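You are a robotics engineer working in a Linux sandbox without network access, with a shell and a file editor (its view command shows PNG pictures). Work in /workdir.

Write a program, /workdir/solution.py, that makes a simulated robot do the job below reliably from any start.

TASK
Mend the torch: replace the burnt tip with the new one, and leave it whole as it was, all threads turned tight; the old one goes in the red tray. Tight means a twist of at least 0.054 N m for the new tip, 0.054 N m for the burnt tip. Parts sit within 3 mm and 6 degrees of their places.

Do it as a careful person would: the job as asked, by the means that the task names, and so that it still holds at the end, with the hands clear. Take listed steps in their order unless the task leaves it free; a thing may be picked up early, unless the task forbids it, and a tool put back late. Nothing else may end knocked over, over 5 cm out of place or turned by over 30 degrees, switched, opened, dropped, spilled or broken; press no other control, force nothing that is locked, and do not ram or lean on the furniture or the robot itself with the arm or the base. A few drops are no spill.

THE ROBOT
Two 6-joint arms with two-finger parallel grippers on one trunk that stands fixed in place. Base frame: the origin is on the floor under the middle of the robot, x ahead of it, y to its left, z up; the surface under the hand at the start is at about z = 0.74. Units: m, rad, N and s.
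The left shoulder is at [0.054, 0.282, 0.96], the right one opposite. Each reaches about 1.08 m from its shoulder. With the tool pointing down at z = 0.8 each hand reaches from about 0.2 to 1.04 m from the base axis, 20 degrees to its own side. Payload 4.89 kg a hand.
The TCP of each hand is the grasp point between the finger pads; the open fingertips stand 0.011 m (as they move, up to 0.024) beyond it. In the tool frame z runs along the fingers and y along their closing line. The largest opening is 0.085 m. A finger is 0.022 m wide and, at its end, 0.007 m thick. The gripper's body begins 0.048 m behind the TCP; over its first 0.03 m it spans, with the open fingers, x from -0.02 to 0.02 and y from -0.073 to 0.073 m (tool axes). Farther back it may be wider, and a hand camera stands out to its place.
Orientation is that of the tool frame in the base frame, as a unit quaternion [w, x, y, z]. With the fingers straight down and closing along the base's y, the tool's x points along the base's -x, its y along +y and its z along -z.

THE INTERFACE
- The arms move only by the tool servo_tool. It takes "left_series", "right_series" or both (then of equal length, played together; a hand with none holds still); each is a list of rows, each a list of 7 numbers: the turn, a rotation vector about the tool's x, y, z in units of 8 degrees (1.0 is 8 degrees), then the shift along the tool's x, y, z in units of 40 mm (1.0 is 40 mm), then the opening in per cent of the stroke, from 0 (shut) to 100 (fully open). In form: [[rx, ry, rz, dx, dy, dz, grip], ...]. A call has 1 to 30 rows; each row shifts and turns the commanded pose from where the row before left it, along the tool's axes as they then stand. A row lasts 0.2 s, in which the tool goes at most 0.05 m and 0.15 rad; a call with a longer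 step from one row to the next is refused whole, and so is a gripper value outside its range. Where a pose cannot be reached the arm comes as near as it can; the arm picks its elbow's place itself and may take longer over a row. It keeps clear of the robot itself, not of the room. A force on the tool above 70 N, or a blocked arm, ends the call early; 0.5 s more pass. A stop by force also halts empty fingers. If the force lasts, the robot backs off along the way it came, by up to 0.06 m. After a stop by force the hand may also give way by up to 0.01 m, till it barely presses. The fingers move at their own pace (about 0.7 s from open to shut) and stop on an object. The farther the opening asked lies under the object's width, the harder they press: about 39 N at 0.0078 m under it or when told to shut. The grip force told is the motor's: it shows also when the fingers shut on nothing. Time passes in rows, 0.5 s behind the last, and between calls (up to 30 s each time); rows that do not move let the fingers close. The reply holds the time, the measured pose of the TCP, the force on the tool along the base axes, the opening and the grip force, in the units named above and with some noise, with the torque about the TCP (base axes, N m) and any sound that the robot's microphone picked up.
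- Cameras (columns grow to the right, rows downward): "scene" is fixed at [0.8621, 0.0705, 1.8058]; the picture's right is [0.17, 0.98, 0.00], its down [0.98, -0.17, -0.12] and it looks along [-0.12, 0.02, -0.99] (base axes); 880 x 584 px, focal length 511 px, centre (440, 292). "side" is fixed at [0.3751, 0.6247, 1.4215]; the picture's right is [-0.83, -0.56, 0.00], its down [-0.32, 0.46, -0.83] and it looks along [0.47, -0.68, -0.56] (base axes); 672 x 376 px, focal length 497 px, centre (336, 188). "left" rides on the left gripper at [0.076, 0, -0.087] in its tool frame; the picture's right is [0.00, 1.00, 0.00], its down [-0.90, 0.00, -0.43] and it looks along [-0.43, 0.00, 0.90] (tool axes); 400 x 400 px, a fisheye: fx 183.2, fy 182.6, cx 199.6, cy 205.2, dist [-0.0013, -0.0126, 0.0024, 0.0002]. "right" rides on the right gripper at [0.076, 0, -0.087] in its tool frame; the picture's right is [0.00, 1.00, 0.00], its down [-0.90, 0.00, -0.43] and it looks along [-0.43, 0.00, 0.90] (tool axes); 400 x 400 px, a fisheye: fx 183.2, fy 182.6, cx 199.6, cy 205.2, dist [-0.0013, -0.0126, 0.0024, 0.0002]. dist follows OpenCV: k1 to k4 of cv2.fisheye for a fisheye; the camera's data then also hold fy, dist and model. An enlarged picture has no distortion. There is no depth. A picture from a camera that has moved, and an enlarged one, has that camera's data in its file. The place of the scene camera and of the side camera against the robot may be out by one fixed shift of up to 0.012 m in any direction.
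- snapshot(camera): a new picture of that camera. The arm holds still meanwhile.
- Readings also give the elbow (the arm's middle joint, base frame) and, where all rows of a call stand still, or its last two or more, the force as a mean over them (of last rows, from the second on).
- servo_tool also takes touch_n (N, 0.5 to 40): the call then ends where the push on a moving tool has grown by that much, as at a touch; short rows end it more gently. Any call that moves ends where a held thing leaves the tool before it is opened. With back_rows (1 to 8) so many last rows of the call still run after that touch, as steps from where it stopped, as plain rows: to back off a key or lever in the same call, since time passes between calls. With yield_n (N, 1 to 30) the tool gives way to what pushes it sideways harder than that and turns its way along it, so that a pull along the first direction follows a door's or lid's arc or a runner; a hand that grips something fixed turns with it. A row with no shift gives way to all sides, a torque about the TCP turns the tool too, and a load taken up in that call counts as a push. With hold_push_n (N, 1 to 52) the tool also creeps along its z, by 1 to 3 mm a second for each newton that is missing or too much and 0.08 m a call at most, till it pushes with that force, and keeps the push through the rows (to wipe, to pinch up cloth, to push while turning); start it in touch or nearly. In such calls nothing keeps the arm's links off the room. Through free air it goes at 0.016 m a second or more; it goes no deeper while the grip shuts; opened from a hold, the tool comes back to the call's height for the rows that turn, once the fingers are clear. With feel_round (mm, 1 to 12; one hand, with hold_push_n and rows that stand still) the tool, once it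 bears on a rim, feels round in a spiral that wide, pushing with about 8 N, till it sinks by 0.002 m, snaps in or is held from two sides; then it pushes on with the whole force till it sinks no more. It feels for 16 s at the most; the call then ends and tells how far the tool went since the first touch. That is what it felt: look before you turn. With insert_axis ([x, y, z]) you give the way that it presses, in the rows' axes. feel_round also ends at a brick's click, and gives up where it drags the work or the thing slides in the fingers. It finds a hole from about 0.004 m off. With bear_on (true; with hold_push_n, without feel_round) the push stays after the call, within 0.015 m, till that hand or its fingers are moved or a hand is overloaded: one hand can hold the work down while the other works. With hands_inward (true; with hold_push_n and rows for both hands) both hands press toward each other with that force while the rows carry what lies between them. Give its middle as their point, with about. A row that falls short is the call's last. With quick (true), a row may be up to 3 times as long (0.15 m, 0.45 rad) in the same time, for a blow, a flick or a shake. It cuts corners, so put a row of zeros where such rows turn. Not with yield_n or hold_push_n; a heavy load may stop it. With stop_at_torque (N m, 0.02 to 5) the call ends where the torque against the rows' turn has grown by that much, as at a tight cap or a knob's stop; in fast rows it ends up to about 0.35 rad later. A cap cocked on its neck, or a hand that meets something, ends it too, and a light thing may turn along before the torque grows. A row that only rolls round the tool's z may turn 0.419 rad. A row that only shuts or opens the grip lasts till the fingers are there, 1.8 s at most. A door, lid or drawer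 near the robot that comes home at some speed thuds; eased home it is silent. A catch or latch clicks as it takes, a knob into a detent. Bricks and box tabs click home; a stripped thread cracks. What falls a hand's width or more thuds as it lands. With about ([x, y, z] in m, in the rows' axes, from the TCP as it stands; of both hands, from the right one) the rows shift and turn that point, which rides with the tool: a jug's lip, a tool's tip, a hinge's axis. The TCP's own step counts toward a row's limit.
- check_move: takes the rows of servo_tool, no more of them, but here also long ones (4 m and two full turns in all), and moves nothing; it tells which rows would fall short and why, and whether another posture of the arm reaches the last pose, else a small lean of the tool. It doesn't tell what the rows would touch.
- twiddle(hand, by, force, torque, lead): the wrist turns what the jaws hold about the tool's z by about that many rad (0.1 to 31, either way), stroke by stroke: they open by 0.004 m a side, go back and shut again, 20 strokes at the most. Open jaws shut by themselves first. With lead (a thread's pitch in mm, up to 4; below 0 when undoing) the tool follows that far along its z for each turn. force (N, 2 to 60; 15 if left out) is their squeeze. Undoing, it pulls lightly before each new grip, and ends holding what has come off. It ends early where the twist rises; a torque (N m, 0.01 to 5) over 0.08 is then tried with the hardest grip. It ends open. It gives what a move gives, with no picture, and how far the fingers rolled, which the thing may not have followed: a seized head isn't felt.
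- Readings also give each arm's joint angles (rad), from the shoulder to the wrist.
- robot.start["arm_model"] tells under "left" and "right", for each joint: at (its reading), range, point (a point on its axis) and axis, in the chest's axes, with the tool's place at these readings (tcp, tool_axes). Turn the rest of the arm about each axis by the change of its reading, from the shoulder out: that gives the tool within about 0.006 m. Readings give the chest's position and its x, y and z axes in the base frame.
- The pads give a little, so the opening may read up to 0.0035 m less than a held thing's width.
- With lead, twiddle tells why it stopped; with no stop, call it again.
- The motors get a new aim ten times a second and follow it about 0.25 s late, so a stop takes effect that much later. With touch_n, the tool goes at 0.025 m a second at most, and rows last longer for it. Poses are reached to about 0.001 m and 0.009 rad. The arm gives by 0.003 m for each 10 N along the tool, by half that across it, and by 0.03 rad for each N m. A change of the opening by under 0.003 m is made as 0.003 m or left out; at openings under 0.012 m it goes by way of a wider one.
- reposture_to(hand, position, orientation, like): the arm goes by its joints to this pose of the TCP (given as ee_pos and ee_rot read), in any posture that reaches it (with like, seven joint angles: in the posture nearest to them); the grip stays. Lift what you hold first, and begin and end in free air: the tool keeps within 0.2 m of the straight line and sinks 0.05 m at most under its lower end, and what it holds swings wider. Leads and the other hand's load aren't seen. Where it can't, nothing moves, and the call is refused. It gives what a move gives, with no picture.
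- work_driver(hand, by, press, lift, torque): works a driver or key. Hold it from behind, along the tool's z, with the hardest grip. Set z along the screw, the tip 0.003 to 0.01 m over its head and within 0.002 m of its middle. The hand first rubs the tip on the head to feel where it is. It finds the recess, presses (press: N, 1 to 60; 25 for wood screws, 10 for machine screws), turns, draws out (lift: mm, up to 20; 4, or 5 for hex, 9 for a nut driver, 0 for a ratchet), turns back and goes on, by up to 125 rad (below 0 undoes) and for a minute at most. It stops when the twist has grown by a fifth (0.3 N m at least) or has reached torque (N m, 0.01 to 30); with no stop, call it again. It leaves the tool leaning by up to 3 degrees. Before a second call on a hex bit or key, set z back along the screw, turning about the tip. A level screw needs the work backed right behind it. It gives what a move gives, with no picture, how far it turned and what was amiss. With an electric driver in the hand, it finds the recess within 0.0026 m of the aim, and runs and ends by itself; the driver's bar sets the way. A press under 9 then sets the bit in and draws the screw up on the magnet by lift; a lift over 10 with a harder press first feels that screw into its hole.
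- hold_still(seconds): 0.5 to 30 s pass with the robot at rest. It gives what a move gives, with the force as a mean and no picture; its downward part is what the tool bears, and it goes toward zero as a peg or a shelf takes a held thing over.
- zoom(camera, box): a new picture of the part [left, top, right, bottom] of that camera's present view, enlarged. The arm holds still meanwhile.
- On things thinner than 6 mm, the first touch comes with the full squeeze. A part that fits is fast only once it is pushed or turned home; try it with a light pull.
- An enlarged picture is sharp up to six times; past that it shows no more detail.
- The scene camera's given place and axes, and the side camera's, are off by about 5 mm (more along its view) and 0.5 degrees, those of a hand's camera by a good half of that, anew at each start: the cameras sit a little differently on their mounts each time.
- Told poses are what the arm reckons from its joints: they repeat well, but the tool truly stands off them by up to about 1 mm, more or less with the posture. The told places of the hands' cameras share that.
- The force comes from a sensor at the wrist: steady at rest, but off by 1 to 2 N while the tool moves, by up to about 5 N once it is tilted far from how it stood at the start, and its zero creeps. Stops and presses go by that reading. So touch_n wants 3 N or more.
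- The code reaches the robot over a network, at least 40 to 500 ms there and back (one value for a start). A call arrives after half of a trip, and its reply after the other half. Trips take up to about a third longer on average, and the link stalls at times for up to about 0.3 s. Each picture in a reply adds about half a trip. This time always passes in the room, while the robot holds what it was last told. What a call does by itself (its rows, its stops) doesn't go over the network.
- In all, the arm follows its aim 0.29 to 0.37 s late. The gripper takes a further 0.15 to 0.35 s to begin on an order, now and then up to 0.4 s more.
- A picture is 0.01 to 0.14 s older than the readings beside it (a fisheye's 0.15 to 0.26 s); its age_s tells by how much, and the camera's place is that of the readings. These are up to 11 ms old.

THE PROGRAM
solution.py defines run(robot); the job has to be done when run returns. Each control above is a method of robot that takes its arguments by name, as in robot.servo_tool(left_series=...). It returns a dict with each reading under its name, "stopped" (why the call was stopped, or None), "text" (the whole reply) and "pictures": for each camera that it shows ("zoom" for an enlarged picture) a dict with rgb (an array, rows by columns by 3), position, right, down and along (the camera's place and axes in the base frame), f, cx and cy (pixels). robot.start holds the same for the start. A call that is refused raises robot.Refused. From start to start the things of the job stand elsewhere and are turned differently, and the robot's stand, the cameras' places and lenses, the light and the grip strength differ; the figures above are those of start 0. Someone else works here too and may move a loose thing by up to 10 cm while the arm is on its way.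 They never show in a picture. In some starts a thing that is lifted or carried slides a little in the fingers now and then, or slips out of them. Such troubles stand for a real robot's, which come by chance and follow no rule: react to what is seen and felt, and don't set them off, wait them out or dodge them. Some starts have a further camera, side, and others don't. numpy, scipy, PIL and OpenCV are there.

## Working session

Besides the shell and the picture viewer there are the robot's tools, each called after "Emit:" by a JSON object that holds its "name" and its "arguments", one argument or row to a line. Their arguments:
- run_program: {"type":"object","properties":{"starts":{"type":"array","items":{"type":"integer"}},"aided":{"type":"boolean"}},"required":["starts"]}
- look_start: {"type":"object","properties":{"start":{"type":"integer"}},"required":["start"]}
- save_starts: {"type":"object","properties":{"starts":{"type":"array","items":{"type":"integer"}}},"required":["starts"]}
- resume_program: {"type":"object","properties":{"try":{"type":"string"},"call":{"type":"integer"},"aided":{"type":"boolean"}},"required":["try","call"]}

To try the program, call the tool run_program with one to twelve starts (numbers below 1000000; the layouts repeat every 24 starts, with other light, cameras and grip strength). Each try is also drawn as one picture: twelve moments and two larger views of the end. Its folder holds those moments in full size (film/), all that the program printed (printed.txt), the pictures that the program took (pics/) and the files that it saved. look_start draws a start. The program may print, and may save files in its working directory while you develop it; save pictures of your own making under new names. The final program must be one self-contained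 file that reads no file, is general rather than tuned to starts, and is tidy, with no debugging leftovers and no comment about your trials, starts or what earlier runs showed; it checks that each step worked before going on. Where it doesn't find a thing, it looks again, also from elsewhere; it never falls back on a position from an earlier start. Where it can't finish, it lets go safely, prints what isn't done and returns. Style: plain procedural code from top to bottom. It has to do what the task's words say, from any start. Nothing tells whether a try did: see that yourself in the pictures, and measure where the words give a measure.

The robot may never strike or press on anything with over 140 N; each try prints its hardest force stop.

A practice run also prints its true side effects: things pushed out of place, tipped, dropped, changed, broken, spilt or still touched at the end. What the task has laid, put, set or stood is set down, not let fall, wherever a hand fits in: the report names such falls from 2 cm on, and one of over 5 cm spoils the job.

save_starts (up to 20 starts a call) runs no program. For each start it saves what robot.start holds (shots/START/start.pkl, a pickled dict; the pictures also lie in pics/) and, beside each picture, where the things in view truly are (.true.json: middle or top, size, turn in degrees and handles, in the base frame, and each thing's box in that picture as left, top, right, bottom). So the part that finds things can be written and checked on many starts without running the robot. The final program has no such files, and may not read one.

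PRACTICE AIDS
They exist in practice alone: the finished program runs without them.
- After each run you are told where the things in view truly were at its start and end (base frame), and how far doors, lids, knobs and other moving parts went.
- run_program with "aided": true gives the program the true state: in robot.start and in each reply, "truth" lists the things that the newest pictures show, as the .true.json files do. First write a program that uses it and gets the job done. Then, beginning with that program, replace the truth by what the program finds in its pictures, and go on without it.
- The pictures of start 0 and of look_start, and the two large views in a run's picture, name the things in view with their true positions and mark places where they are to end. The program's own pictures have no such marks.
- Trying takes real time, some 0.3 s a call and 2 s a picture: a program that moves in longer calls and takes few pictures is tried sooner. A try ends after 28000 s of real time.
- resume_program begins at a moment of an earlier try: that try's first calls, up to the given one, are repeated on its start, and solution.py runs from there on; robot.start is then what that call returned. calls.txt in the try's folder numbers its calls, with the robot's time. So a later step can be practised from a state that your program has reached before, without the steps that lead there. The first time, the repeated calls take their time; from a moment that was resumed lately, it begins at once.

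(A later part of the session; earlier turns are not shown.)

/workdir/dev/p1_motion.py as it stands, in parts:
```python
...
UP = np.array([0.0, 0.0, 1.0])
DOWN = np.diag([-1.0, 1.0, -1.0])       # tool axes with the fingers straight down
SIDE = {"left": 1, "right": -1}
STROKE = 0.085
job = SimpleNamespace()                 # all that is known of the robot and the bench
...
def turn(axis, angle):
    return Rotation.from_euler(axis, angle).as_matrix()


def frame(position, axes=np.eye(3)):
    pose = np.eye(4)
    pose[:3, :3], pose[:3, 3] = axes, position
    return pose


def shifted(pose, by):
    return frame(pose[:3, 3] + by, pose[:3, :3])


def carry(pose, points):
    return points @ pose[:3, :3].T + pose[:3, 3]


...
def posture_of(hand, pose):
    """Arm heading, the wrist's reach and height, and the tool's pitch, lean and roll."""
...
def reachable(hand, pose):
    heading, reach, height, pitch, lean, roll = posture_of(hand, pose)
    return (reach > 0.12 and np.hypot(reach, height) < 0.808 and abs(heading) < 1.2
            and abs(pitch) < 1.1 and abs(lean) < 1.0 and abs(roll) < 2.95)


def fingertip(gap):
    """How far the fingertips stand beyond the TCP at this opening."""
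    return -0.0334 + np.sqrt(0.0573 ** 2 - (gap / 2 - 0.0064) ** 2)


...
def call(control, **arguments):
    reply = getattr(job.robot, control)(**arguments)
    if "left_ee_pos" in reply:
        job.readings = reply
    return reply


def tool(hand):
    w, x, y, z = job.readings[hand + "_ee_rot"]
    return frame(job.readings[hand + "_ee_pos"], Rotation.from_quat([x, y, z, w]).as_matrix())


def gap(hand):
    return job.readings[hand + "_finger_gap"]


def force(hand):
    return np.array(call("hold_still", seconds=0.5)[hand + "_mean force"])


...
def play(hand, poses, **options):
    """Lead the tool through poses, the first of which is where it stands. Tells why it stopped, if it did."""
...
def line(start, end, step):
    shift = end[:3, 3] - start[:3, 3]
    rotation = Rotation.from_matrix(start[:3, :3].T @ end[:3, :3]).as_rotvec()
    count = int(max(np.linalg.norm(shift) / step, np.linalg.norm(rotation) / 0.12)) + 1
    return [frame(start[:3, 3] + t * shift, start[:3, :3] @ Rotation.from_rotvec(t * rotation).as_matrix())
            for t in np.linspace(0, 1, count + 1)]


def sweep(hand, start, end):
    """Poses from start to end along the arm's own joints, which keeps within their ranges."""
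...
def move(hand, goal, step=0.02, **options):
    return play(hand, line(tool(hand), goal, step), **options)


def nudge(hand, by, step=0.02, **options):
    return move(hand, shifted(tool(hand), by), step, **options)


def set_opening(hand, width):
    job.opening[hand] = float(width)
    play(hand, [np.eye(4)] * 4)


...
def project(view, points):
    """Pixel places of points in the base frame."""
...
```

View /tmp/a.png

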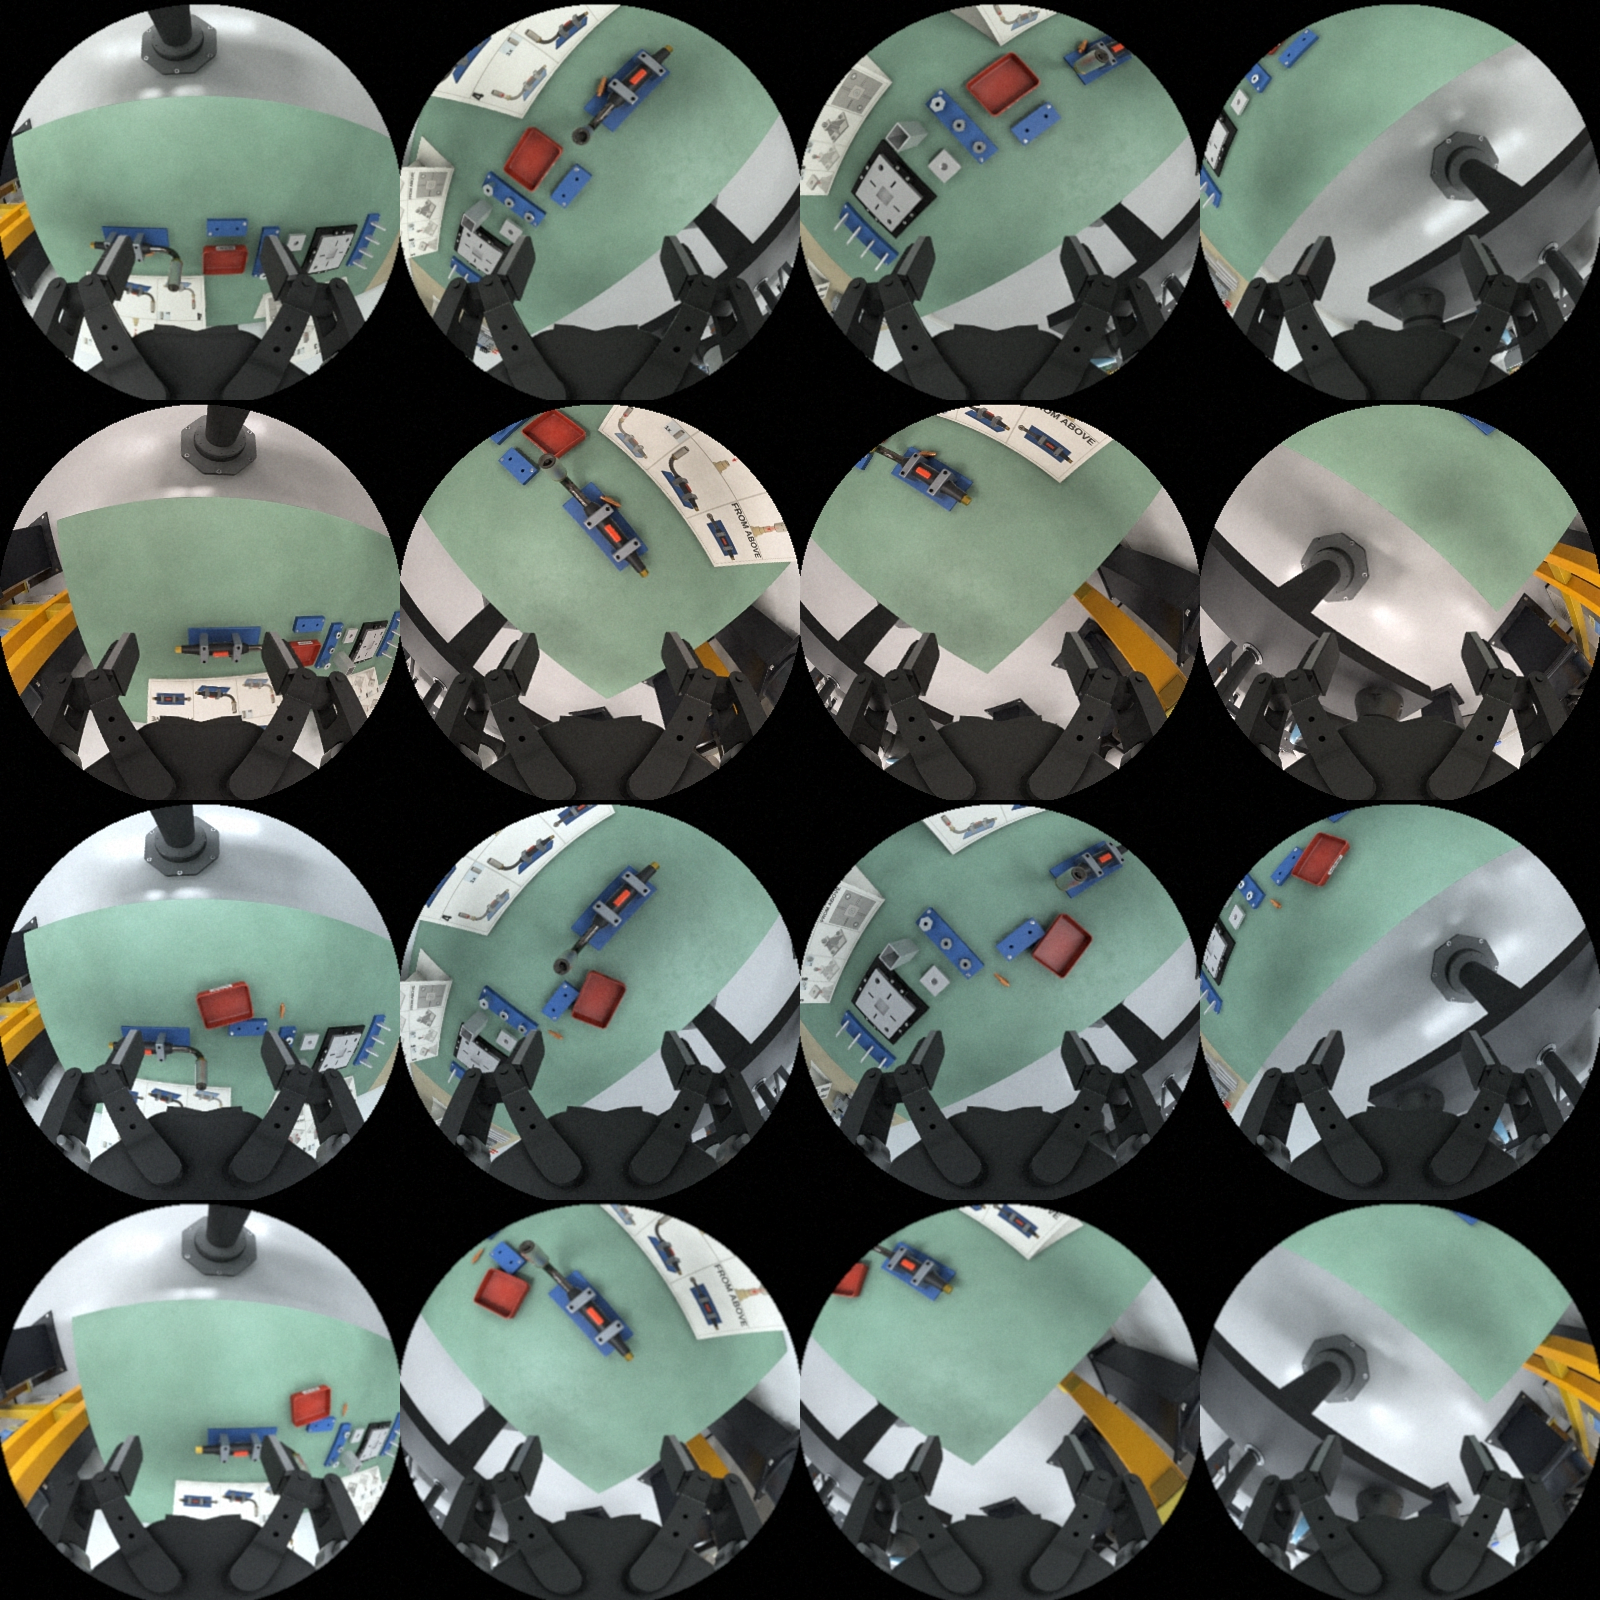

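```bash
cd /workdir/dev; cat > x0.py <<'E'
import pickle
np.set_printoptions(precision=4,suppress=True,linewidth=200)
def init(robot):
    job.robot,job.readings=robot,robot.start
    job.opening={h:(STROKE if gap(h)>0.08 else gap(h)) for h in SIDE}
def truth(name,cam='scene'):
    for c in (cam,'side','left','right'):
        r=call('snapshot',camera=c)
        for t in r['truth']:
            if t['name']==name: return t
def go(h,goal):
    s=play(h,sweep(h,tool(h),goal)+[goal]*2); assert not s,s
def settle(h,goal,n=2):
    for _ in range(n):
        now=tool(h); e=line(now,goal,1e9); d=np.linalg.inv(now)@goal
        half=frame(0.6*d[:3,3],Rotation.from_rotvec(0.6*Rotation.from_matrix(d[:3,:3]).as_rotvec()).as_matrix())
        play(h,[now,now@half,now@half])
def zoom(h,P,half):
    v=call('snapshot',camera=h)['pictures'][h]
    u=project(v,P); w=half/np.linalg.norm(P-v['position'])*v['f']
    return call('zoom',camera=h,box=[u[0]-w,u[1]-w,u[0]+w,u[1]+w])
def slant(beta,s,d,g):
    # tool pose in the part's frame (z = axis from foot to top, x = up while lying)
    z=np.array([-np.cos(beta),0,-np.sin(beta)]); x=np.array([np.sin(beta),0,-np.cos(beta)])
    return frame(np.array([-d,0,s])+0.011*x-fingertip(g)*z,np.c_[x,np.cross(z,x),z])
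E
cat > e5.py <<'E'
def run(robot):
    init(robot); h='left'
    t=truth('new tip'); print(t)
    C=np.array(t['centre']); y=np.radians(t['yaw']); a=np.array([np.cos(y),np.sin(y),0])
    go(h,frame(C+[0,0,0.25],DOWN)); go(h,frame(C+[-0.03,0,0.07],DOWN)); zoom(h,C,0.035)
    print(a)
E
cat p1_motion.py x0.py e5.py > ../solution.py
```

```text
(no output)
```

Emit:
{"name": "run_program", "arguments": {
  "starts": [14],
  "aided": true
}}

```text
start 14: the program ran to its end; ended at 7 s after 5 calls; force stops 0; side effects: none; picture: runs/010_start14/film.png
truly, at the start (base frame, m): new tip middle [0.698, 0.041, 0.746], turned -50.0 degrees; torch shroud middle [0.785, 0.02, 0.87], turned -90.0 degrees; burnt tip middle [0.785, 0.02, 0.879], turned -90.0 degrees; red tray top [0.845, 0.14, 0.744], turned -90.0 degrees; round bush middle [0.775, 0.26, 0.759], turned -90.0 degrees; square end piece middle [0.795, 0.345, 0.75], turned -90.0 degrees; round bush middle [0.835, 0.26, 0.759], turned -90.0 degrees; upright square tube middle [0.895, 0.345, 0.785], turned -90.0 degrees; hexagon boss middle [0.895, 0.26, 0.764], turned -90.0 degrees; red tray middle [0.845, 0.14, 0.755], turned -90.0 degrees; slotted foot plate middle [0.855, 0.515, 0.758], turned -90.0 degrees
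truly, at the end (base frame, m): new tip middle [0.698, 0.041, 0.746], turned -50.0 degrees; torch shroud middle [0.785, 0.02, 0.87], turned -90.0 degrees; burnt tip middle [0.785, 0.02, 0.879], turned -90.0 degrees; red tray top [0.845, 0.14, 0.744], turned -90.0 degrees; red tray middle [0.845, 0.14, 0.755], turned -90.0 degrees; round bush middle [0.775, 0.26, 0.759], turned -90.0 degrees; round bush middle [0.835, 0.26, 0.759], turned -90.0 degrees; hexagon boss middle [0.895, 0.26, 0.764], turned -90.0 degrees; square end piece middle [0.795, 0.345, 0.75], turned -90.0 degrees; upright square tube middle [0.895, 0.345, 0.785], turned -90.0 degrees; leaflet middle [1.109, 0.024, 0.873], turned -107.0 degrees
{'name': 'new tip', 'centre': [0.698, 0.041, 0.746], 'size': [0.012, 0.014, 0.044], 'yaw': -50.0, 'tilt': 90, 'foot_top_z': [0.74, 0.752]}
[ 0.6428 -0.766   0.    ]
```

```bash
cd /workdir; ls runs/010_start14/pics; cp runs/010_start14/pics/*zoom*.png /tmp/a.png
```

```text
000_left.json
000_left.png
000_right.json
000_right.png
000_scene.json
000_scene.png
000_side.json
000_side.png
001_scene.json
001_scene.png
005_left.json
005_left.png
006_zoom.json
006_zoom.png
```

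View /tmp/a.png

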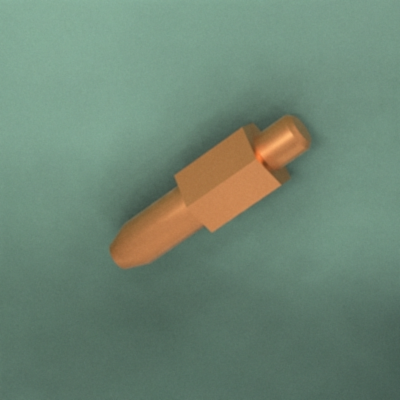

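```bash
cd /workdir/dev; cat > e5.py <<'E'
def run(robot):
    init(robot); h='left'
    t=truth('new tip'); print(t)
    C=np.array(t['centre']); y=np.radians(t['yaw']); a=np.array([np.cos(y),np.sin(y),0])
    T=frame(C-0.022*a,np.c_[UP,np.cross(a,UP),a])
    G=slant(np.radians(45),0.0205,0.0045,0.012)
    g=T@G; print(posture_of(h,g),reachable(h,g))
    job.opening[h]=0.03
    go(h,shifted(g,UP*0.25)); go(h,shifted(g,UP*0.02)); settle(h,shifted(g,UP*0.02))
    print(move(h,g,0.004,touch_n=5)); settle(h,g,1); print('err',(np.linalg.inv(g)@tool(h))[:3,3],force(h))
    zoom(h,C,0.035)
    set_opening(h,0); print('gap',gap(h),force(h))
    G=np.linalg.inv(T)@tool(h)
    nudge(h,UP*0.04,0.01); r=zoom(h,C+UP*0.04,0.035); print([x for x in r['truth'] if x['name']=='new tip'])
    nudge(h,UP*0.05)
    for tilt in (0,2,4,6,8):
        S=frame([0.6,0.2,0.74],turn('z',np.pi)@turn('y',np.radians(tilt)))
        p=S@G; print('tilt',tilt,posture_of(h,p),reachable(h,p))
        if tilt==0: go(h,shifted(p,UP*0.1))
        go(h,shifted(p,UP*0.01)); settle(h,shifted(p,UP*0.01))
        print(move(h,shifted(p,-UP*0.004),0.001,touch_n=3),tool(h)[:3,3]-p[:3,3],force(h))
        set_opening(h,0.03); call('hold_still',seconds=1)
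        r=zoom(h,S[:3,3]+UP*0.02,0.035); t=[x for x in r['truth'] if x['name']=='new tip'][0]; print(t)
        if t['tilt']>5: break
        p=S@frame([0,0,0],turn('y',-np.radians(tilt)))@G
        move(h,p); settle(h,p); set_opening(h,0); print('gap',gap(h)); nudge(h,UP*0.01,0.005)
E
cat p1_motion.py x0.py e5.py > ../solution.py
```

```text
(no output)
```

Emit:
{"name": "run_program", "arguments": {
  "starts": [14],
  "aided": true
}}

```text
start 14: the program ran to its end; ended at 39 s after 27 calls; force stops 3, the hardest at 119 N; side effects: none; picture: runs/011_start14/film.png
truly, at the start (base frame, m): new tip middle [0.698, 0.041, 0.746], turned -50.0 degrees; torch shroud middle [0.785, 0.02, 0.87], turned -90.0 degrees; burnt tip middle [0.785, 0.02, 0.879], turned -90.0 degrees; red tray top [0.845, 0.14, 0.744], turned -90.0 degrees; round bush middle [0.775, 0.26, 0.759], turned -90.0 degrees; square end piece middle [0.795, 0.345, 0.75], turned -90.0 degrees; round bush middle [0.835, 0.26, 0.759], turned -90.0 degrees; upright square tube middle [0.895, 0.345, 0.785], turned -90.0 degrees; hexagon boss middle [0.895, 0.26, 0.764], turned -90.0 degrees; red tray middle [0.845, 0.14, 0.755], turned -90.0 degrees; slotted foot plate middle [0.855, 0.515, 0.758], turned -90.0 degrees
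truly, at the end (base frame, m): gas diffuser middle [0.786, 0.018, 0.888], turned -113.0 degrees; new tip middle [0.698, 0.041, 0.746], turned -50.0 degrees; torch shroud middle [0.933, -0.026, 0.754], turned -107.0 degrees; red tray top [0.845, 0.14, 0.744], turned -90.0 degrees; round bush middle [0.775, 0.26, 0.759], turned -90.0 degrees; square end piece middle [0.795, 0.345, 0.75], turned -90.0 degrees; round bush middle [0.835, 0.26, 0.759], turned -90.0 degrees; red tray middle [0.845, 0.14, 0.755], turned -90.0 degrees; hexagon boss middle [0.895, 0.26, 0.764], turned -90.0 degrees; upright square tube middle [0.895, 0.345, 0.785], turned -90.0 degrees
{'name': 'new tip', 'centre': [0.698, 0.041, 0.746], 'size': [0.012, 0.014, 0.044], 'yaw': -50.0, 'tilt': 90, 'foot_top_z': [0.74, 0.752]}
[-0.4534  0.829   0.0447  0.7402  0.292  -0.3053] False
stopped in row 1 (left hand): the force on the tool passed its limit at 70 N (the readings are from after the stop); the commanded pose is now the measured one
err [ 0.0267  0.003  -0.0512] [-11.58   7.48   3.48]
gap 0.0 [-12.15   8.63   4.72]
[{'name': 'new tip', 'centre': [0.698, 0.041, 0.746], 'size': [0.012, 0.014, 0.044], 'yaw': -50.0, 'tilt': 90, 'foot_top_z': [0.74, 0.752]}]
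tilt 0 [-0.2869  0.2551 -0.1255 -0.9806  0.2455  0.3262] True
None [ 0.001   0.0007 -0.0039] [ 1.    0.13 -0.12]
{'name': 'new tip', 'centre': [0.698, 0.041, 0.746], 'size': [0.012, 0.014, 0.044], 'yaw': -50.0, 'tilt': 90, 'foot_top_z': [0.74, 0.752]}
```

Emit:
{"name": "run_program", "arguments": {
  "starts": [23],
  "aided": true
}}

```text
start 23: the program ran to its end; ended at 133 s after 82 calls; force stops 0; side effects: none; picture: runs/012_start23/film.png
truly, at the start (base frame, m): new tip middle [0.644, -0.007, 0.746], turned 176.0 degrees; torch shroud middle [0.735, -0.03, 0.87], turned -90.0 degrees; burnt tip middle [0.735, -0.03, 0.879], turned -90.0 degrees; red tray top [0.806, 0.056, 0.744], turned 50.0 degrees; round bush middle [0.725, 0.21, 0.759], turned -90.0 degrees
truly, at the end (base frame, m): new tip middle [0.564, 0.188, 0.746], turned 113.0 degrees; torch shroud middle [0.735, -0.03, 0.87], turned -90.0 degrees; burnt tip middle [0.735, -0.03, 0.879], turned -90.0 degrees; red tray top [0.806, 0.056, 0.744], turned 50.0 degrees; round bush middle [0.725, 0.21, 0.759], turned -90.0 degrees; square end piece middle [0.745, 0.295, 0.75], turned -90.0 degrees; round bush middle [0.785, 0.21, 0.759], turned -90.0 degrees; hexagon boss middle [0.845, 0.21, 0.764], turned -90.0 degrees; red tray middle [0.806, 0.056, 0.755], turned 50.0 degrees; upright square tube middle [0.845, 0.295, 0.785], turned -90.0 degrees; slotted foot plate middle [0.805, 0.465, 0.758], turned -90.0 degrees
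{'name': 'new tip', 'centre': [0.644, -0.007, 0.746], 'size': [0.012, 0.014, 0.044], 'yaw': 176.0, 'tilt': 90, 'foot_top_z': [0.74, 0.752]}
[-0.563   0.4893 -0.0888 -0.7221  0.3414 -2.7784] True
None
err [ 0.0002 -0.0004 -0.0004] [-2.81  0.03 -0.31]
gap 0.014 [-2.94  0.2  -0.2 ]
[{'name': 'new tip', 'centre': [0.643, -0.007, 0.786], 'size': [0.012, 0.014, 0.044], 'yaw': 109.0, 'tilt': 90, 'foot_top_z': [0.78, 0.792]}]
tilt 0 [-0.2312  0.3174 -0.0899 -0.7733  0.1629  0.1631] True
stopped in row 13 (left hand): the force on the tool changed by as much as was asked; the commanded pose now lies on the row's line, as far along as the tool got [0.0005 0.0001 0.0007] [-2.85 -0.28 -0.24]
{'name': 'new tip', 'centre': [0.6, 0.201, 0.762], 'size': [0.012, 0.014, 0.044], 'yaw': -180.0, 'tilt': 0, 'foot_top_z': [0.74, 0.784]}
gap 0.014
tilt 2 [-0.2354  0.3138 -0.0991 -0.8078  0.1715  0.1603] True
stopped in row 12 (left hand): the force on the tool changed by as much as was asked; the commanded pose now lies on the row's line, as far along as the tool got [0.0002 0.0002 0.0011] [-2.76 -0.43 -0.48]
{'name': 'new tip', 'centre': [0.6, 0.2, 0.762], 'size': [0.012, 0.014, 0.044], 'yaw': -180.0, 'tilt': 0, 'foot_top_z': [0.74, 0.784]}
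gap 0.014
tilt 4 [-0.2394  0.3104 -0.1085 -0.8423  0.1801  0.157 ] True
stopped in row 13 (left hand): the force on the tool changed by as much as was asked; the commanded pose now lies on the row's line, as far along as the tool got [0.0003 0.0002 0.0001] [-2.71 -0.18 -0.37]
{'name': 'new tip', 'centre': [0.6, 0.2, 0.762], 'size': [0.012, 0.014, 0.044], 'yaw': -179.0, 'tilt': 0, 'foot_top_z': [0.74, 0.784]}
gap 0.014
tilt 6 [-0.2435  0.3074 -0.1181 -0.8768  0.1886  0.1532] True
stopped in row 13 (left hand): the force on the tool changed by as much as was asked; the commanded pose now lies on the row's line, as far along as the tool got [-0.0008  0.      0.    ] [-3.25 -0.49 -0.18]
{'name': 'new tip', 'centre': [0.6, 0.2, 0.762], 'size': [0.012, 0.014, 0.044], 'yaw': -179.0, 'tilt': 0, 'foot_top_z': [0.74, 0.784]}
gap 0.014
tilt 8 [-0.2475  0.3047 -0.1277 -0.9115  0.1971  0.1491] True
stopped in row 13 (left hand): the force on the tool changed by as much as was asked; the commanded pose now lies on the row's line, as far along as the tool got [-0.0004  0.      0.0003] [-2.95 -0.28 -0.18]
{'name': 'new tip', 'centre': [0.564, 0.188, 0.746], 'size': [0.012, 0.014, 0.044], 'yaw': 113.0, 'tilt': 90, 'foot_top_z': [0.737, 0.755]}
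```

```bash
cd /workdir; sed -n 70,110p runs/006_start14/calls.txt | cut -c1-200; cat runs/006_start14/printed.txt | cut -c1-250 | head -40; cat dev/e3.py
```

```text
70 73.4 s zoom
71 74.6 s servo_tool
72 75.7 s hold_still
73 77.6 s servo_tool
74 78.7 s hold_still
75 146.5 s twiddle
76 206.7 s twiddle
77 206.8 s snapshot
78 206.9 s snapshot
79 207.1 s snapshot
80 207.2 s zoom
81 210.2 s servo_tool
82 210.2 s snapshot
83 210.4 s snapshot
84 210.5 s snapshot
85 210.7 s zoom
86 210.8 s snapshot
87 210.9 s zoom
88 211.9 s servo_tool
89 212.8 s servo_tool
90 217.5 s servo_tool
91 218.6 s hold_still
92 218.7 s snapshot
93 218.8 s snapshot
94 220.6 s servo_tool
95 220.7 s snapshot
96 220.9 s snapshot
97 221.0 s snapshot
98 221.1 s zoom
99 223.1 s servo_tool
100 288.9 s twiddle
101 289.0 s snapshot
102 289.1 s snapshot
103 324.1 s twiddle
104 324.2 s snapshot
105 324.3 s snapshot
106 324.5 s snapshot
107 324.6 s zoom
[1] twiddle        t=206.7 p=[0.7851 0.0195 0.9012] z=[ 0.0084 -0.015  -0.9999] yaw=129.8 F=[0.0, -0.2, -0.1] T=[0.05, -0.01, -0.02] gap=0.0124 gf=36.8 stop=it has come off its thread and is still held
      >> fingers rolled: -12.566
      >> strokes: 5
      >> stopped: it has come off its thread and is still held
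   TRUTH ([0.785, 0.02, 0.889], 40.0, 1)
[5] zoom left 4.48 times; it has an f, cx and cy of its own
[6] shift          t=210.2 p=[0.7851 0.0195 0.9216] z=[ 0.0084 -0.015  -0.9999] yaw=129.8 F=[0.4, -0.4, -0.3] T=[0.07, 0.06, -0.04] gap=0.0124 gf=36.7 stop=None
   TRUTH ([0.785, 0.02, 0.909], 40.0, 1)
[10] zoom left 5.57 times; it has an f, cx and cy of its own
[12] zoom left 8.15 times; it has an f, cx and cy of its own
[13] move           t=211.9 p=[0.785  0.0194 0.9127] z=[ 0.0084 -0.015  -0.9999] yaw=129.8 F=[0.4, 0.3, 0.4] T=[-0.03, 0.04, -0.01] gap=0.0124 gf=37.5 stop=None
[14] move           t=212.8 p=[0.7849 0.0196 0.9136] z=[ 0.0084 -0.015  -0.9999] yaw=129.8 F=[-0.3, 0.0, 0.1] T=[0.02, -0.04, -0.01] gap=0.0124 gf=36.7 stop=None
[15] move           t=217.5 p=[0.7853 0.0195 0.8964] z=[ 0.0093 -0.0132 -0.9999] yaw=129.8 F=[-0.1, 0.4, 1.2] T=[-0.04, -0.04, 0.0] gap=0.0124 gf=37.2 stop=stopped in row 21 (left hand): the force on the tool changed by as much as was asked; the comm
      >> stopped in row 21 (left hand): the force on the tool changed by as much as was asked; the commanded pose now lies on the row's line, as far along as the tool got
[16] hold           t=218.6 p=[0.7853 0.0195 0.8964] z=[ 0.0093 -0.0132 -0.9999] yaw=129.8 F=[0.31, 0.02, 0.77] T=[0.03, -0.01, 0.0] gap=0.0124 gf=36.9 stop=None
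   TRUTH ([0.785, 0.02, 0.884], 40.0, 0)
[19] grip           t=220.6 p=[0.7853 0.0195 0.8964] z=[ 0.0093 -0.0132 -0.9999] yaw=129.8 F=[0.24, 0.08, 0.66] T=[0.0, 0.04, 0.0] gap=0.03 gf=0.1 stop=None
   TRUTH ([0.785, 0.02, 0.884], 40.0, 0)
[23] zoom left 4.29 times; it has an f, cx and cy of its own
[24] grip           t=223.1 p=[0.7853 0.0195 0.8964] z=[ 0.0093 -0.0132 -0.9999] yaw=129.8 F=[0.21, 0.04, 0.66] T=[-0.02, 0.07, -0.01] gap=0.0124 gf=36.7 stop=None
[25] twiddle        t=288.9 p=[0.7858 0.0199 0.8932] z=[-0.0089 -0.0128 -0.9999] yaw=-170.2 F=[-0.38, 0.07, 0.6] T=[-0.02, -0.01, -0.02] gap=0.0192 gf=0.0 stop=None
      >> fingers rolled: 20.944
      >> strokes: 7
   TRUTH ([0.785, 0.02, 0.88], -80.0, 0)
[28] twiddle        t=324.1 p=[0.7853 0.0196 0.8925] z=[ 0.0024 -0.0059 -1.    ] yaw=6.9 F=[0.59, -0.26, 0.74] T=[0.09, 0.08, -0.02] gap=0.0192 gf=0.1 stop=the twist at the wrist rose to the torque asked for
      >> fingers rolled: 3.962
      >> strokes: 4
      >> stopped: the twist at the wrist rose to the torque asked for
   TRUTH ([0.785, 0.02, 0.879], 39.0, 0)
[32] zoom left 4.15 times; it has an f, cx and cy of its own
def run(robot):
    init(robot); S.cams=robot.start['pictures']
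    h='left'; Z=np.array([0,0,1.])
    move('right',[0.4,-0.4,1.1])
    P=np.array([0.62,0.05,0.9])
    c=S.cams['scene']; d=P-c['position']; az=np.degrees(np.arctan2(d[1],d[0])); print('az',az)
    yaw=(az+90+90)%180-90
    move(h,P,down(yaw)); move(h,P,down(yaw))
    print('POSE',S.r['left_ee_pos'],S.r['left_ee_rot'])
    zoom_at('scene',P+Z*0.1,0.14)
    grip(h,0.024); zoom_at('scene',P+Z*0.1,0.14)
    move(h,P,down(yaw+90)); move(h,P,down(yaw+90))
    print('POSE',S.r['left_ee_pos'],S.r['left_ee_rot'])
    zoom_at('scene',P+Z*0.1,0.14)
    grip(h,0.085); zoom_at('scene',P+Z*0.1,0.14)
    move(h,[0.6,0.05,0.85],down(0)); move(h,[0.6,0.05,0.85],down(0))
    for w in (0.085,0.06,0.04,0.025,0.012):
        grip(h,w); p,R=pose(h); zoom_at(h,p+R[:,2]*0.01,0.055); print('POSE',S.r['left_ee_pos'],S.r['left_ee_rot'])
    for T in ([0.75,0.0,0.95],[0.75,0.0,0.92],[0.75,0.0,0.91],[0.6,0.2,0.8],[0.6,0.2,0.79],[0.82,0.05,0.97]):
        for k in range(4): move(h,T,down(0),tag='k%d'%k)
```

```bash
cd /workdir/dev; cat > e6.py <<'E'
def run(robot):
    init(robot); h='left'; job.opening[h]=0
    g=frame([0.7853,0.0195,0.8964],tool(h)[:3,:3])
    for name,d in (('x',g[:3,0]),('y',g[:3,1])):
      for off in (0,0.7,1.3,2,3):
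        p=shifted(g,d*off*1e-3)
        move(h,shifted(p,UP*0.012),0.004); settle(h,shifted(p,UP*0.01))
        s=move(h,shifted(p,-UP*0.003),0.001,touch_n=4)
        e=(np.linalg.inv(g)@tool(h))[:3,3]*1e3
        print(name,off,'plain',e.round(1),force(h).round(1),bool(s))
        if e[2]<-1.5:
            r=call('servo_tool',left_series=[[0,0,0,0,0,0,0]]*5,hold_push_n=8,feel_round=4)
            e=(np.linalg.inv(g)@tool(h))[:3,3]*1e3
            print('   feel',e.round(1),force(h).round(1),r['stopped'],[l for l in r['text'].split('\n') if 'feel' in l or 'touch' in l])
        nudge(h,UP*0.012,0.002)
        t=truth('burnt tip','left'); print('   ',np.array(t['centre'])-tool(h)[:3,3],t['tilt'],gap(h))
E
cat p1_motion.py x0.py e6.py > ../solution.py
```

```text
(no output)
```

Emit:
{"name": "resume_program", "arguments": {
  "try": "006_start14",
  "call": 89,
  "aided": true
}}

```text
start 14: the program ran to its end; ended at 350 s after 80 calls; force stops 0; side effects: torch tip burnt is still touched; picture: runs/013_start14/film.png
truly, at the start (base frame, m): new tip middle [0.698, 0.041, 0.746], turned -50.0 degrees; torch shroud middle [0.785, 0.02, 0.87], turned -90.0 degrees; burnt tip middle [0.785, 0.02, 0.879], turned -90.0 degrees; red tray top [0.845, 0.14, 0.744], turned -90.0 degrees; round bush middle [0.775, 0.26, 0.759], turned -90.0 degrees; square end piece middle [0.795, 0.345, 0.75], turned -90.0 degrees; round bush middle [0.835, 0.26, 0.759], turned -90.0 degrees; upright square tube middle [0.895, 0.345, 0.785], turned -90.0 degrees; hexagon boss middle [0.895, 0.26, 0.764], turned -90.0 degrees; red tray middle [0.845, 0.14, 0.755], turned -90.0 degrees; slotted foot plate middle [0.855, 0.515, 0.758], turned -90.0 degrees
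truly, at the end (base frame, m): gas diffuser middle [0.62, 0.22, 0.757], turned -89.0 degrees; new tip middle [0.698, 0.041, 0.746], turned -50.0 degrees; torch shroud middle [0.62, 0.12, 0.774], turned -90.0 degrees; burnt tip middle [0.785, 0.02, 0.896], turned 40.0 degrees; red tray top [0.845, 0.14, 0.744], turned -90.0 degrees; red tray middle [0.845, 0.14, 0.755], turned -90.0 degrees; round bush middle [0.775, 0.26, 0.759], turned -90.0 degrees; round bush middle [0.835, 0.26, 0.759], turned -90.0 degrees; hexagon boss middle [0.895, 0.26, 0.764], turned -90.0 degrees; leaflet middle [1.109, 0.024, 0.873], turned -107.0 degrees; square end piece middle [0.795, 0.345, 0.75], turned -90.0 degrees; upright square tube middle [0.895, 0.345, 0.785], turned -90.0 degrees
x 0 plain [0.2 0.1 0.1] [-0.2 -0.2  0.5] True
    [-0.0005  0.0005 -0.0125] 0 0.0124
x 0.7 plain [ 0.1 -0.2 -0.4] [-0.1  0.2  0.1] True
    [ 0.0001  0.0007 -0.0123] 0 0.0124
x 1.3 plain [ 0.8 -0.1 -2.4] [-0.6  0.4  0.9] True
   feel [-0.3  0.1 -0. ] [ 0.9 -0.6  1. ] stopped in row 5 (left hand): it sank and bears again, or is held from two sides; the commanded pose is now the measured one ['the left tool went since the first touch: [-0.0002, 0.0001, 0.0]']
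    [-0.0003  0.0006 -0.0124] 0 0.0124
x 2 plain [ 2.  -0.2 -2.9] [0.2 0.1 0.8] True
   feel [ 0.1 -0.   0.2] [-0.2 -0.   0.9] stopped in row 5 (left hand): it sank and bears again, or is held from two sides; the commanded pose is now the measured one ['the left tool went since the first touch: [-0.0013, 0.0015, -0.003]']
    [-0.0006  0.0004 -0.0122] 0 0.0124
x 3 plain [ 2.  -0.2 -3. ] [0.6 0.2 0.6] True
   feel [-0.  -0.   0.1] [-0.4  0.5  0.8] stopped in row 5 (left hand): it sank and bears again, or is held from two sides; the commanded pose is now the measured one ['the left tool went since the first touch: [-0.0016, 0.0025, -0.0029]']
    [-0.0008  0.0003 -0.0117] 0 0.0124
y 0 plain [-0.2 -0.1 -0.2] [ 1.3 -0.1  0.8] True
    [-0.0005  0.0009 -0.0124] 0 0.0124
y 0.7 plain [ 0.   0.3 -0.3] [0. 0. 0.] True
    [-0.0007  0.0006 -0.0122] 0 0.0124
y 1.3 plain [-0.1 -0.1 -0.2] [2.6 2.3 1.3] True
    [-0.0001  0.0008 -0.0127] 0 0.0124
y 2 plain [-0.1  1.4 -3.1] [ 0.5 -0.4  1. ] True
   feel [-0.   0.2 -0.2] [ 1.3 -0.   1. ] stopped in row 5 (left hand): it sank and bears again, or is held from two sides; the commanded pose is now the measured one ['the left tool went since the first touch: [0.0011, 0.0005, -0.0029]']
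    [-0.0002  0.0006 -0.0127] 0 0.0124
y 3 plain [ 0.1  3.4 -3.1] [-0.1 -0.1  1.1] True
   feel [ 0.1  0.2 -0.1] [ 1.8 -0.1  0.9] stopped in row 5 (left hand): it sank and bears again, or is held from two sides; the commanded pose is now the measured one ['the left tool went since the first touch: [0.0026, 0.0018, -0.003]']
    [-0.0004  0.0009 -0.0128] 0 0.0124
```

```bash
cd /workdir/dev; cat > e7.py <<'E'
def run(robot):
    init(robot); h='left'; job.opening[h]=0.05
    nudge(h,UP*0.08)
    for name,P,top,seat,push in (('gas diffuser',[0.62,0.22],0.034,0.853,8),('torch shroud',[0.62,0.12],0.069,0.835,20)):
      grip=top-0.002 if top<0.05 else top-0.014
      job.opening[h]=0.05
      go(h,frame([*P,1.0],DOWN)); go(h,frame([*P,0.74+grip+0.04],DOWN)); settle(h,frame([*P,0.74+grip+0.04],DOWN))
      move(h,frame([*P,0.74+grip],DOWN),0.005); settle(h,frame([*P,0.74+grip],DOWN)); set_opening(h,0); print(name,gap(h),tool(h)[:3,3])
      go(h,frame([*P,1.0],DOWN)); r=zoom(h,carry(tool(h),np.array([0,0,0.02])),0.05)
      g=frame([0.7853,0.0196,seat+grip],DOWN); lift=0.907-seat
      go(h,shifted(g,UP*(lift+0.02)))
      for d,off in ((0,1),(0,2),(0,3.5),(1,2),(1,3.5),(0,0)):
        p=shifted(g,g[:3,d]*off*1e-3)
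        move(h,shifted(p,UP*(lift+0.004)),0.004); settle(h,shifted(p,UP*lift))
        s=move(h,shifted(p,-UP*0.003),0.002,touch_n=4)
        e=(np.linalg.inv(g)@tool(h))[:3,3]*1e3
        print(d,off,'plain',e.round(1),force(h).round(1),bool(s))
        for k in range(3):
          if e[2]<-1.5:
            r=call('servo_tool',left_series=[[0,0,0,0,0,0,0]]*5,hold_push_n=push,feel_round=4)
            e=(np.linalg.inv(g)@tool(h))[:3,3]*1e3
            print('   feel',e.round(1),force(h).round(1),r['stopped'][28:90],[l[40:] for l in r['text'].split('\n') if 'first touch' in l])
        t=truth(name,'left'); print('   ',np.array(t['centre'])-tool(h)[:3,3],t['tilt'],gap(h),t['foot_top_z'])
        if off: nudge(h,UP*(g[2,3]+lift-tool(h)[2,3]),0.004)
      set_opening(h,0.05); nudge(h,UP*0.08)
E
cat p1_motion.py x0.py e7.py > ../solution.py
```

```text
(no output)
```

Emit:
{"name": "resume_program", "arguments": {
  "try": "006_start14",
  "call": 104,
  "aided": true
}}

```text
start 14: the program ran to its end; ended at 616 s after 135 calls; force stops 0; side effects: none; picture: runs/014_start14/film.png
truly, at the start (base frame, m): new tip middle [0.698, 0.041, 0.746], turned -50.0 degrees; torch shroud middle [0.785, 0.02, 0.87], turned -90.0 degrees; burnt tip middle [0.785, 0.02, 0.879], turned -90.0 degrees; red tray top [0.845, 0.14, 0.744], turned -90.0 degrees; round bush middle [0.775, 0.26, 0.759], turned -90.0 degrees; square end piece middle [0.795, 0.345, 0.75], turned -90.0 degrees; round bush middle [0.835, 0.26, 0.759], turned -90.0 degrees; upright square tube middle [0.895, 0.345, 0.785], turned -90.0 degrees; hexagon boss middle [0.895, 0.26, 0.764], turned -90.0 degrees; red tray middle [0.845, 0.14, 0.755], turned -90.0 degrees; slotted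 foot plate middle [0.855, 0.515, 0.758], turned -90.0 degrees
truly, at the end (base frame, m): gas diffuser middle [0.785, 0.02, 0.87], turned -90.0 degrees; new tip middle [0.698, 0.041, 0.746], turned -50.0 degrees; torch shroud middle [0.785, 0.02, 0.87], turned -89.0 degrees; burnt tip middle [0.785, 0.02, 0.879], turned 39.0 degrees; red tray top [0.845, 0.14, 0.744], turned -90.0 degrees; red tray middle [0.845, 0.14, 0.755], turned -90.0 degrees; round bush middle [0.775, 0.26, 0.759], turned -90.0 degrees; round bush middle [0.835, 0.26, 0.759], turned -90.0 degrees; hexagon boss middle [0.895, 0.26, 0.764], turned -90.0 degrees; leaflet middle [1.109, 0.024, 0.873], turned -107.0 degrees; upright square tube middle [0.895, 0.345, 0.785], turned -90.0 degrees; square end piece middle [0.795, 0.345, 0.75], turned -90.0 degrees
0.0008, -0.028]']
    [ 0.0004  0.0005 -0.0149] 0 0.0197 [0.853, 0.887]
0 3.5 plain [  3.5  -0.2 -28.3] [ 0.4 -0.1  1. ] True
   feel [1.5 0.5 0. ] [1.2 0.  1.1] : it sank and bears again, or is held from two sides; the comm [': [0.0019, 0.0007, -0.0281]']
    [ 0.0011 -0.0001 -0.015 ] 0 0.0197 [0.853, 0.887]
1 2 plain [  0.4   1.7 -28.1] [0.2 0.3 1. ] True
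   feel [1.3 0.  0. ] [0.9 0.4 1.1] : it sank and bears again, or is held from two sides; the comm [': [-0.0009, -0.0016, -0.028]']
    [ 0.001   0.0005 -0.015 ] 0 0.0197 [0.853, 0.887]
1 3.5 plain [  0.4   3.1 -28. ] [1.  0.1 1.2] True
   feel [ 1.1 -0.7  0.1] [1.  0.3 0.7] : it sank and bears again, or is held from two sides; the comm [': [-0.0006, -0.0038, -0.028]']
    [ 0.0008  0.0001 -0.0149] 0 0.0197 [0.853, 0.887]
0 0 plain [ -0.6   0.5 -28.1] [0.6 0.  0.8] True
   feel [ 1.4 -0.4  0. ] [0.5 0.2 1. ] : it sank and bears again, or is held from two sides; the comm [': [-0.0018, -0.0009, -0.028]']
    [ 0.0011  0.0008 -0.015 ] 0 0.0197 [0.853, 0.887]
torch shroud 0.0267 [0.6197 0.1201 0.7947]
0 1 plain [  0.9   0.1 -11.5] [ 0.3  0.6 -0.5] True
   feel [ 0.7 -0.1  0.1] [0.3 0.8 0.7] : it sank and bears again, or is held from two sides; the comm [': [0.0002, -0.0002, -0.0102]']
    [ 0.0004  0.0005 -0.0199] 0 0.0267 [0.835, 0.904]
0 2 plain [  2.5   0.3 -51.6] [0.2 0.7 0.5] True
   feel [0.4 0.5 0.3] [ 1.2 -0.9  1. ] : it sank and bears again, or is held from two sides; the comm [': [0.0021, 0.0003, -0.0521]']
    [ 0.0001 -0.0001 -0.0197] 1 0.0267 [0.835, 0.904]
0 3.5 plain [  2.9   0.  -51.5] [0.3 0.1 0.8] True
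   feel [ 0.3 -0.1  0.5] [0.9 0.6 0.7] : it sank and bears again, or is held from two sides; the comm [': [0.0024, 0.0, -0.0518]']
    [ 0.      0.0005 -0.0195] 0 0.0267 [0.835, 0.904]
1 2 plain [  0.2   2.1 -51.8] [0.3 0.2 0.8] True
   feel [ 0.7 -0.2  0.8] [0.4 1.1 0.9] : it sank and bears again, or is held from two sides; the comm [': [-0.0006, -0.0022, -0.0523]']
    [ 0.0004  0.0006 -0.0192] 0 0.0267 [0.835, 0.904]
1 3.5 plain [  0.    3.6 -51.5] [0.3 0.2 0.2] True
   feel [ 0.5 -0.3  0.7] [0.4 0.  0.9] : it sank and bears again, or is held from two sides; the comm [': [-0.0006, -0.0039, -0.052]']
    [ 0.0002  0.0006 -0.0193] 1 0.0267 [0.835, 0.904]
0 0 plain [ -0.3  -0.1 -10.6] [ 0.6  0.5 -0.8] True
   feel [ 0.  -0.1  0.6] [0.5 0.1 0.7] : it sank and bears again, or is held from two sides; the comm [': [-0.0003, -0.0001, -0.01]']
    [-0.0003  0.0005 -0.0194] 1 0.0267 [0.835, 0.904]
```

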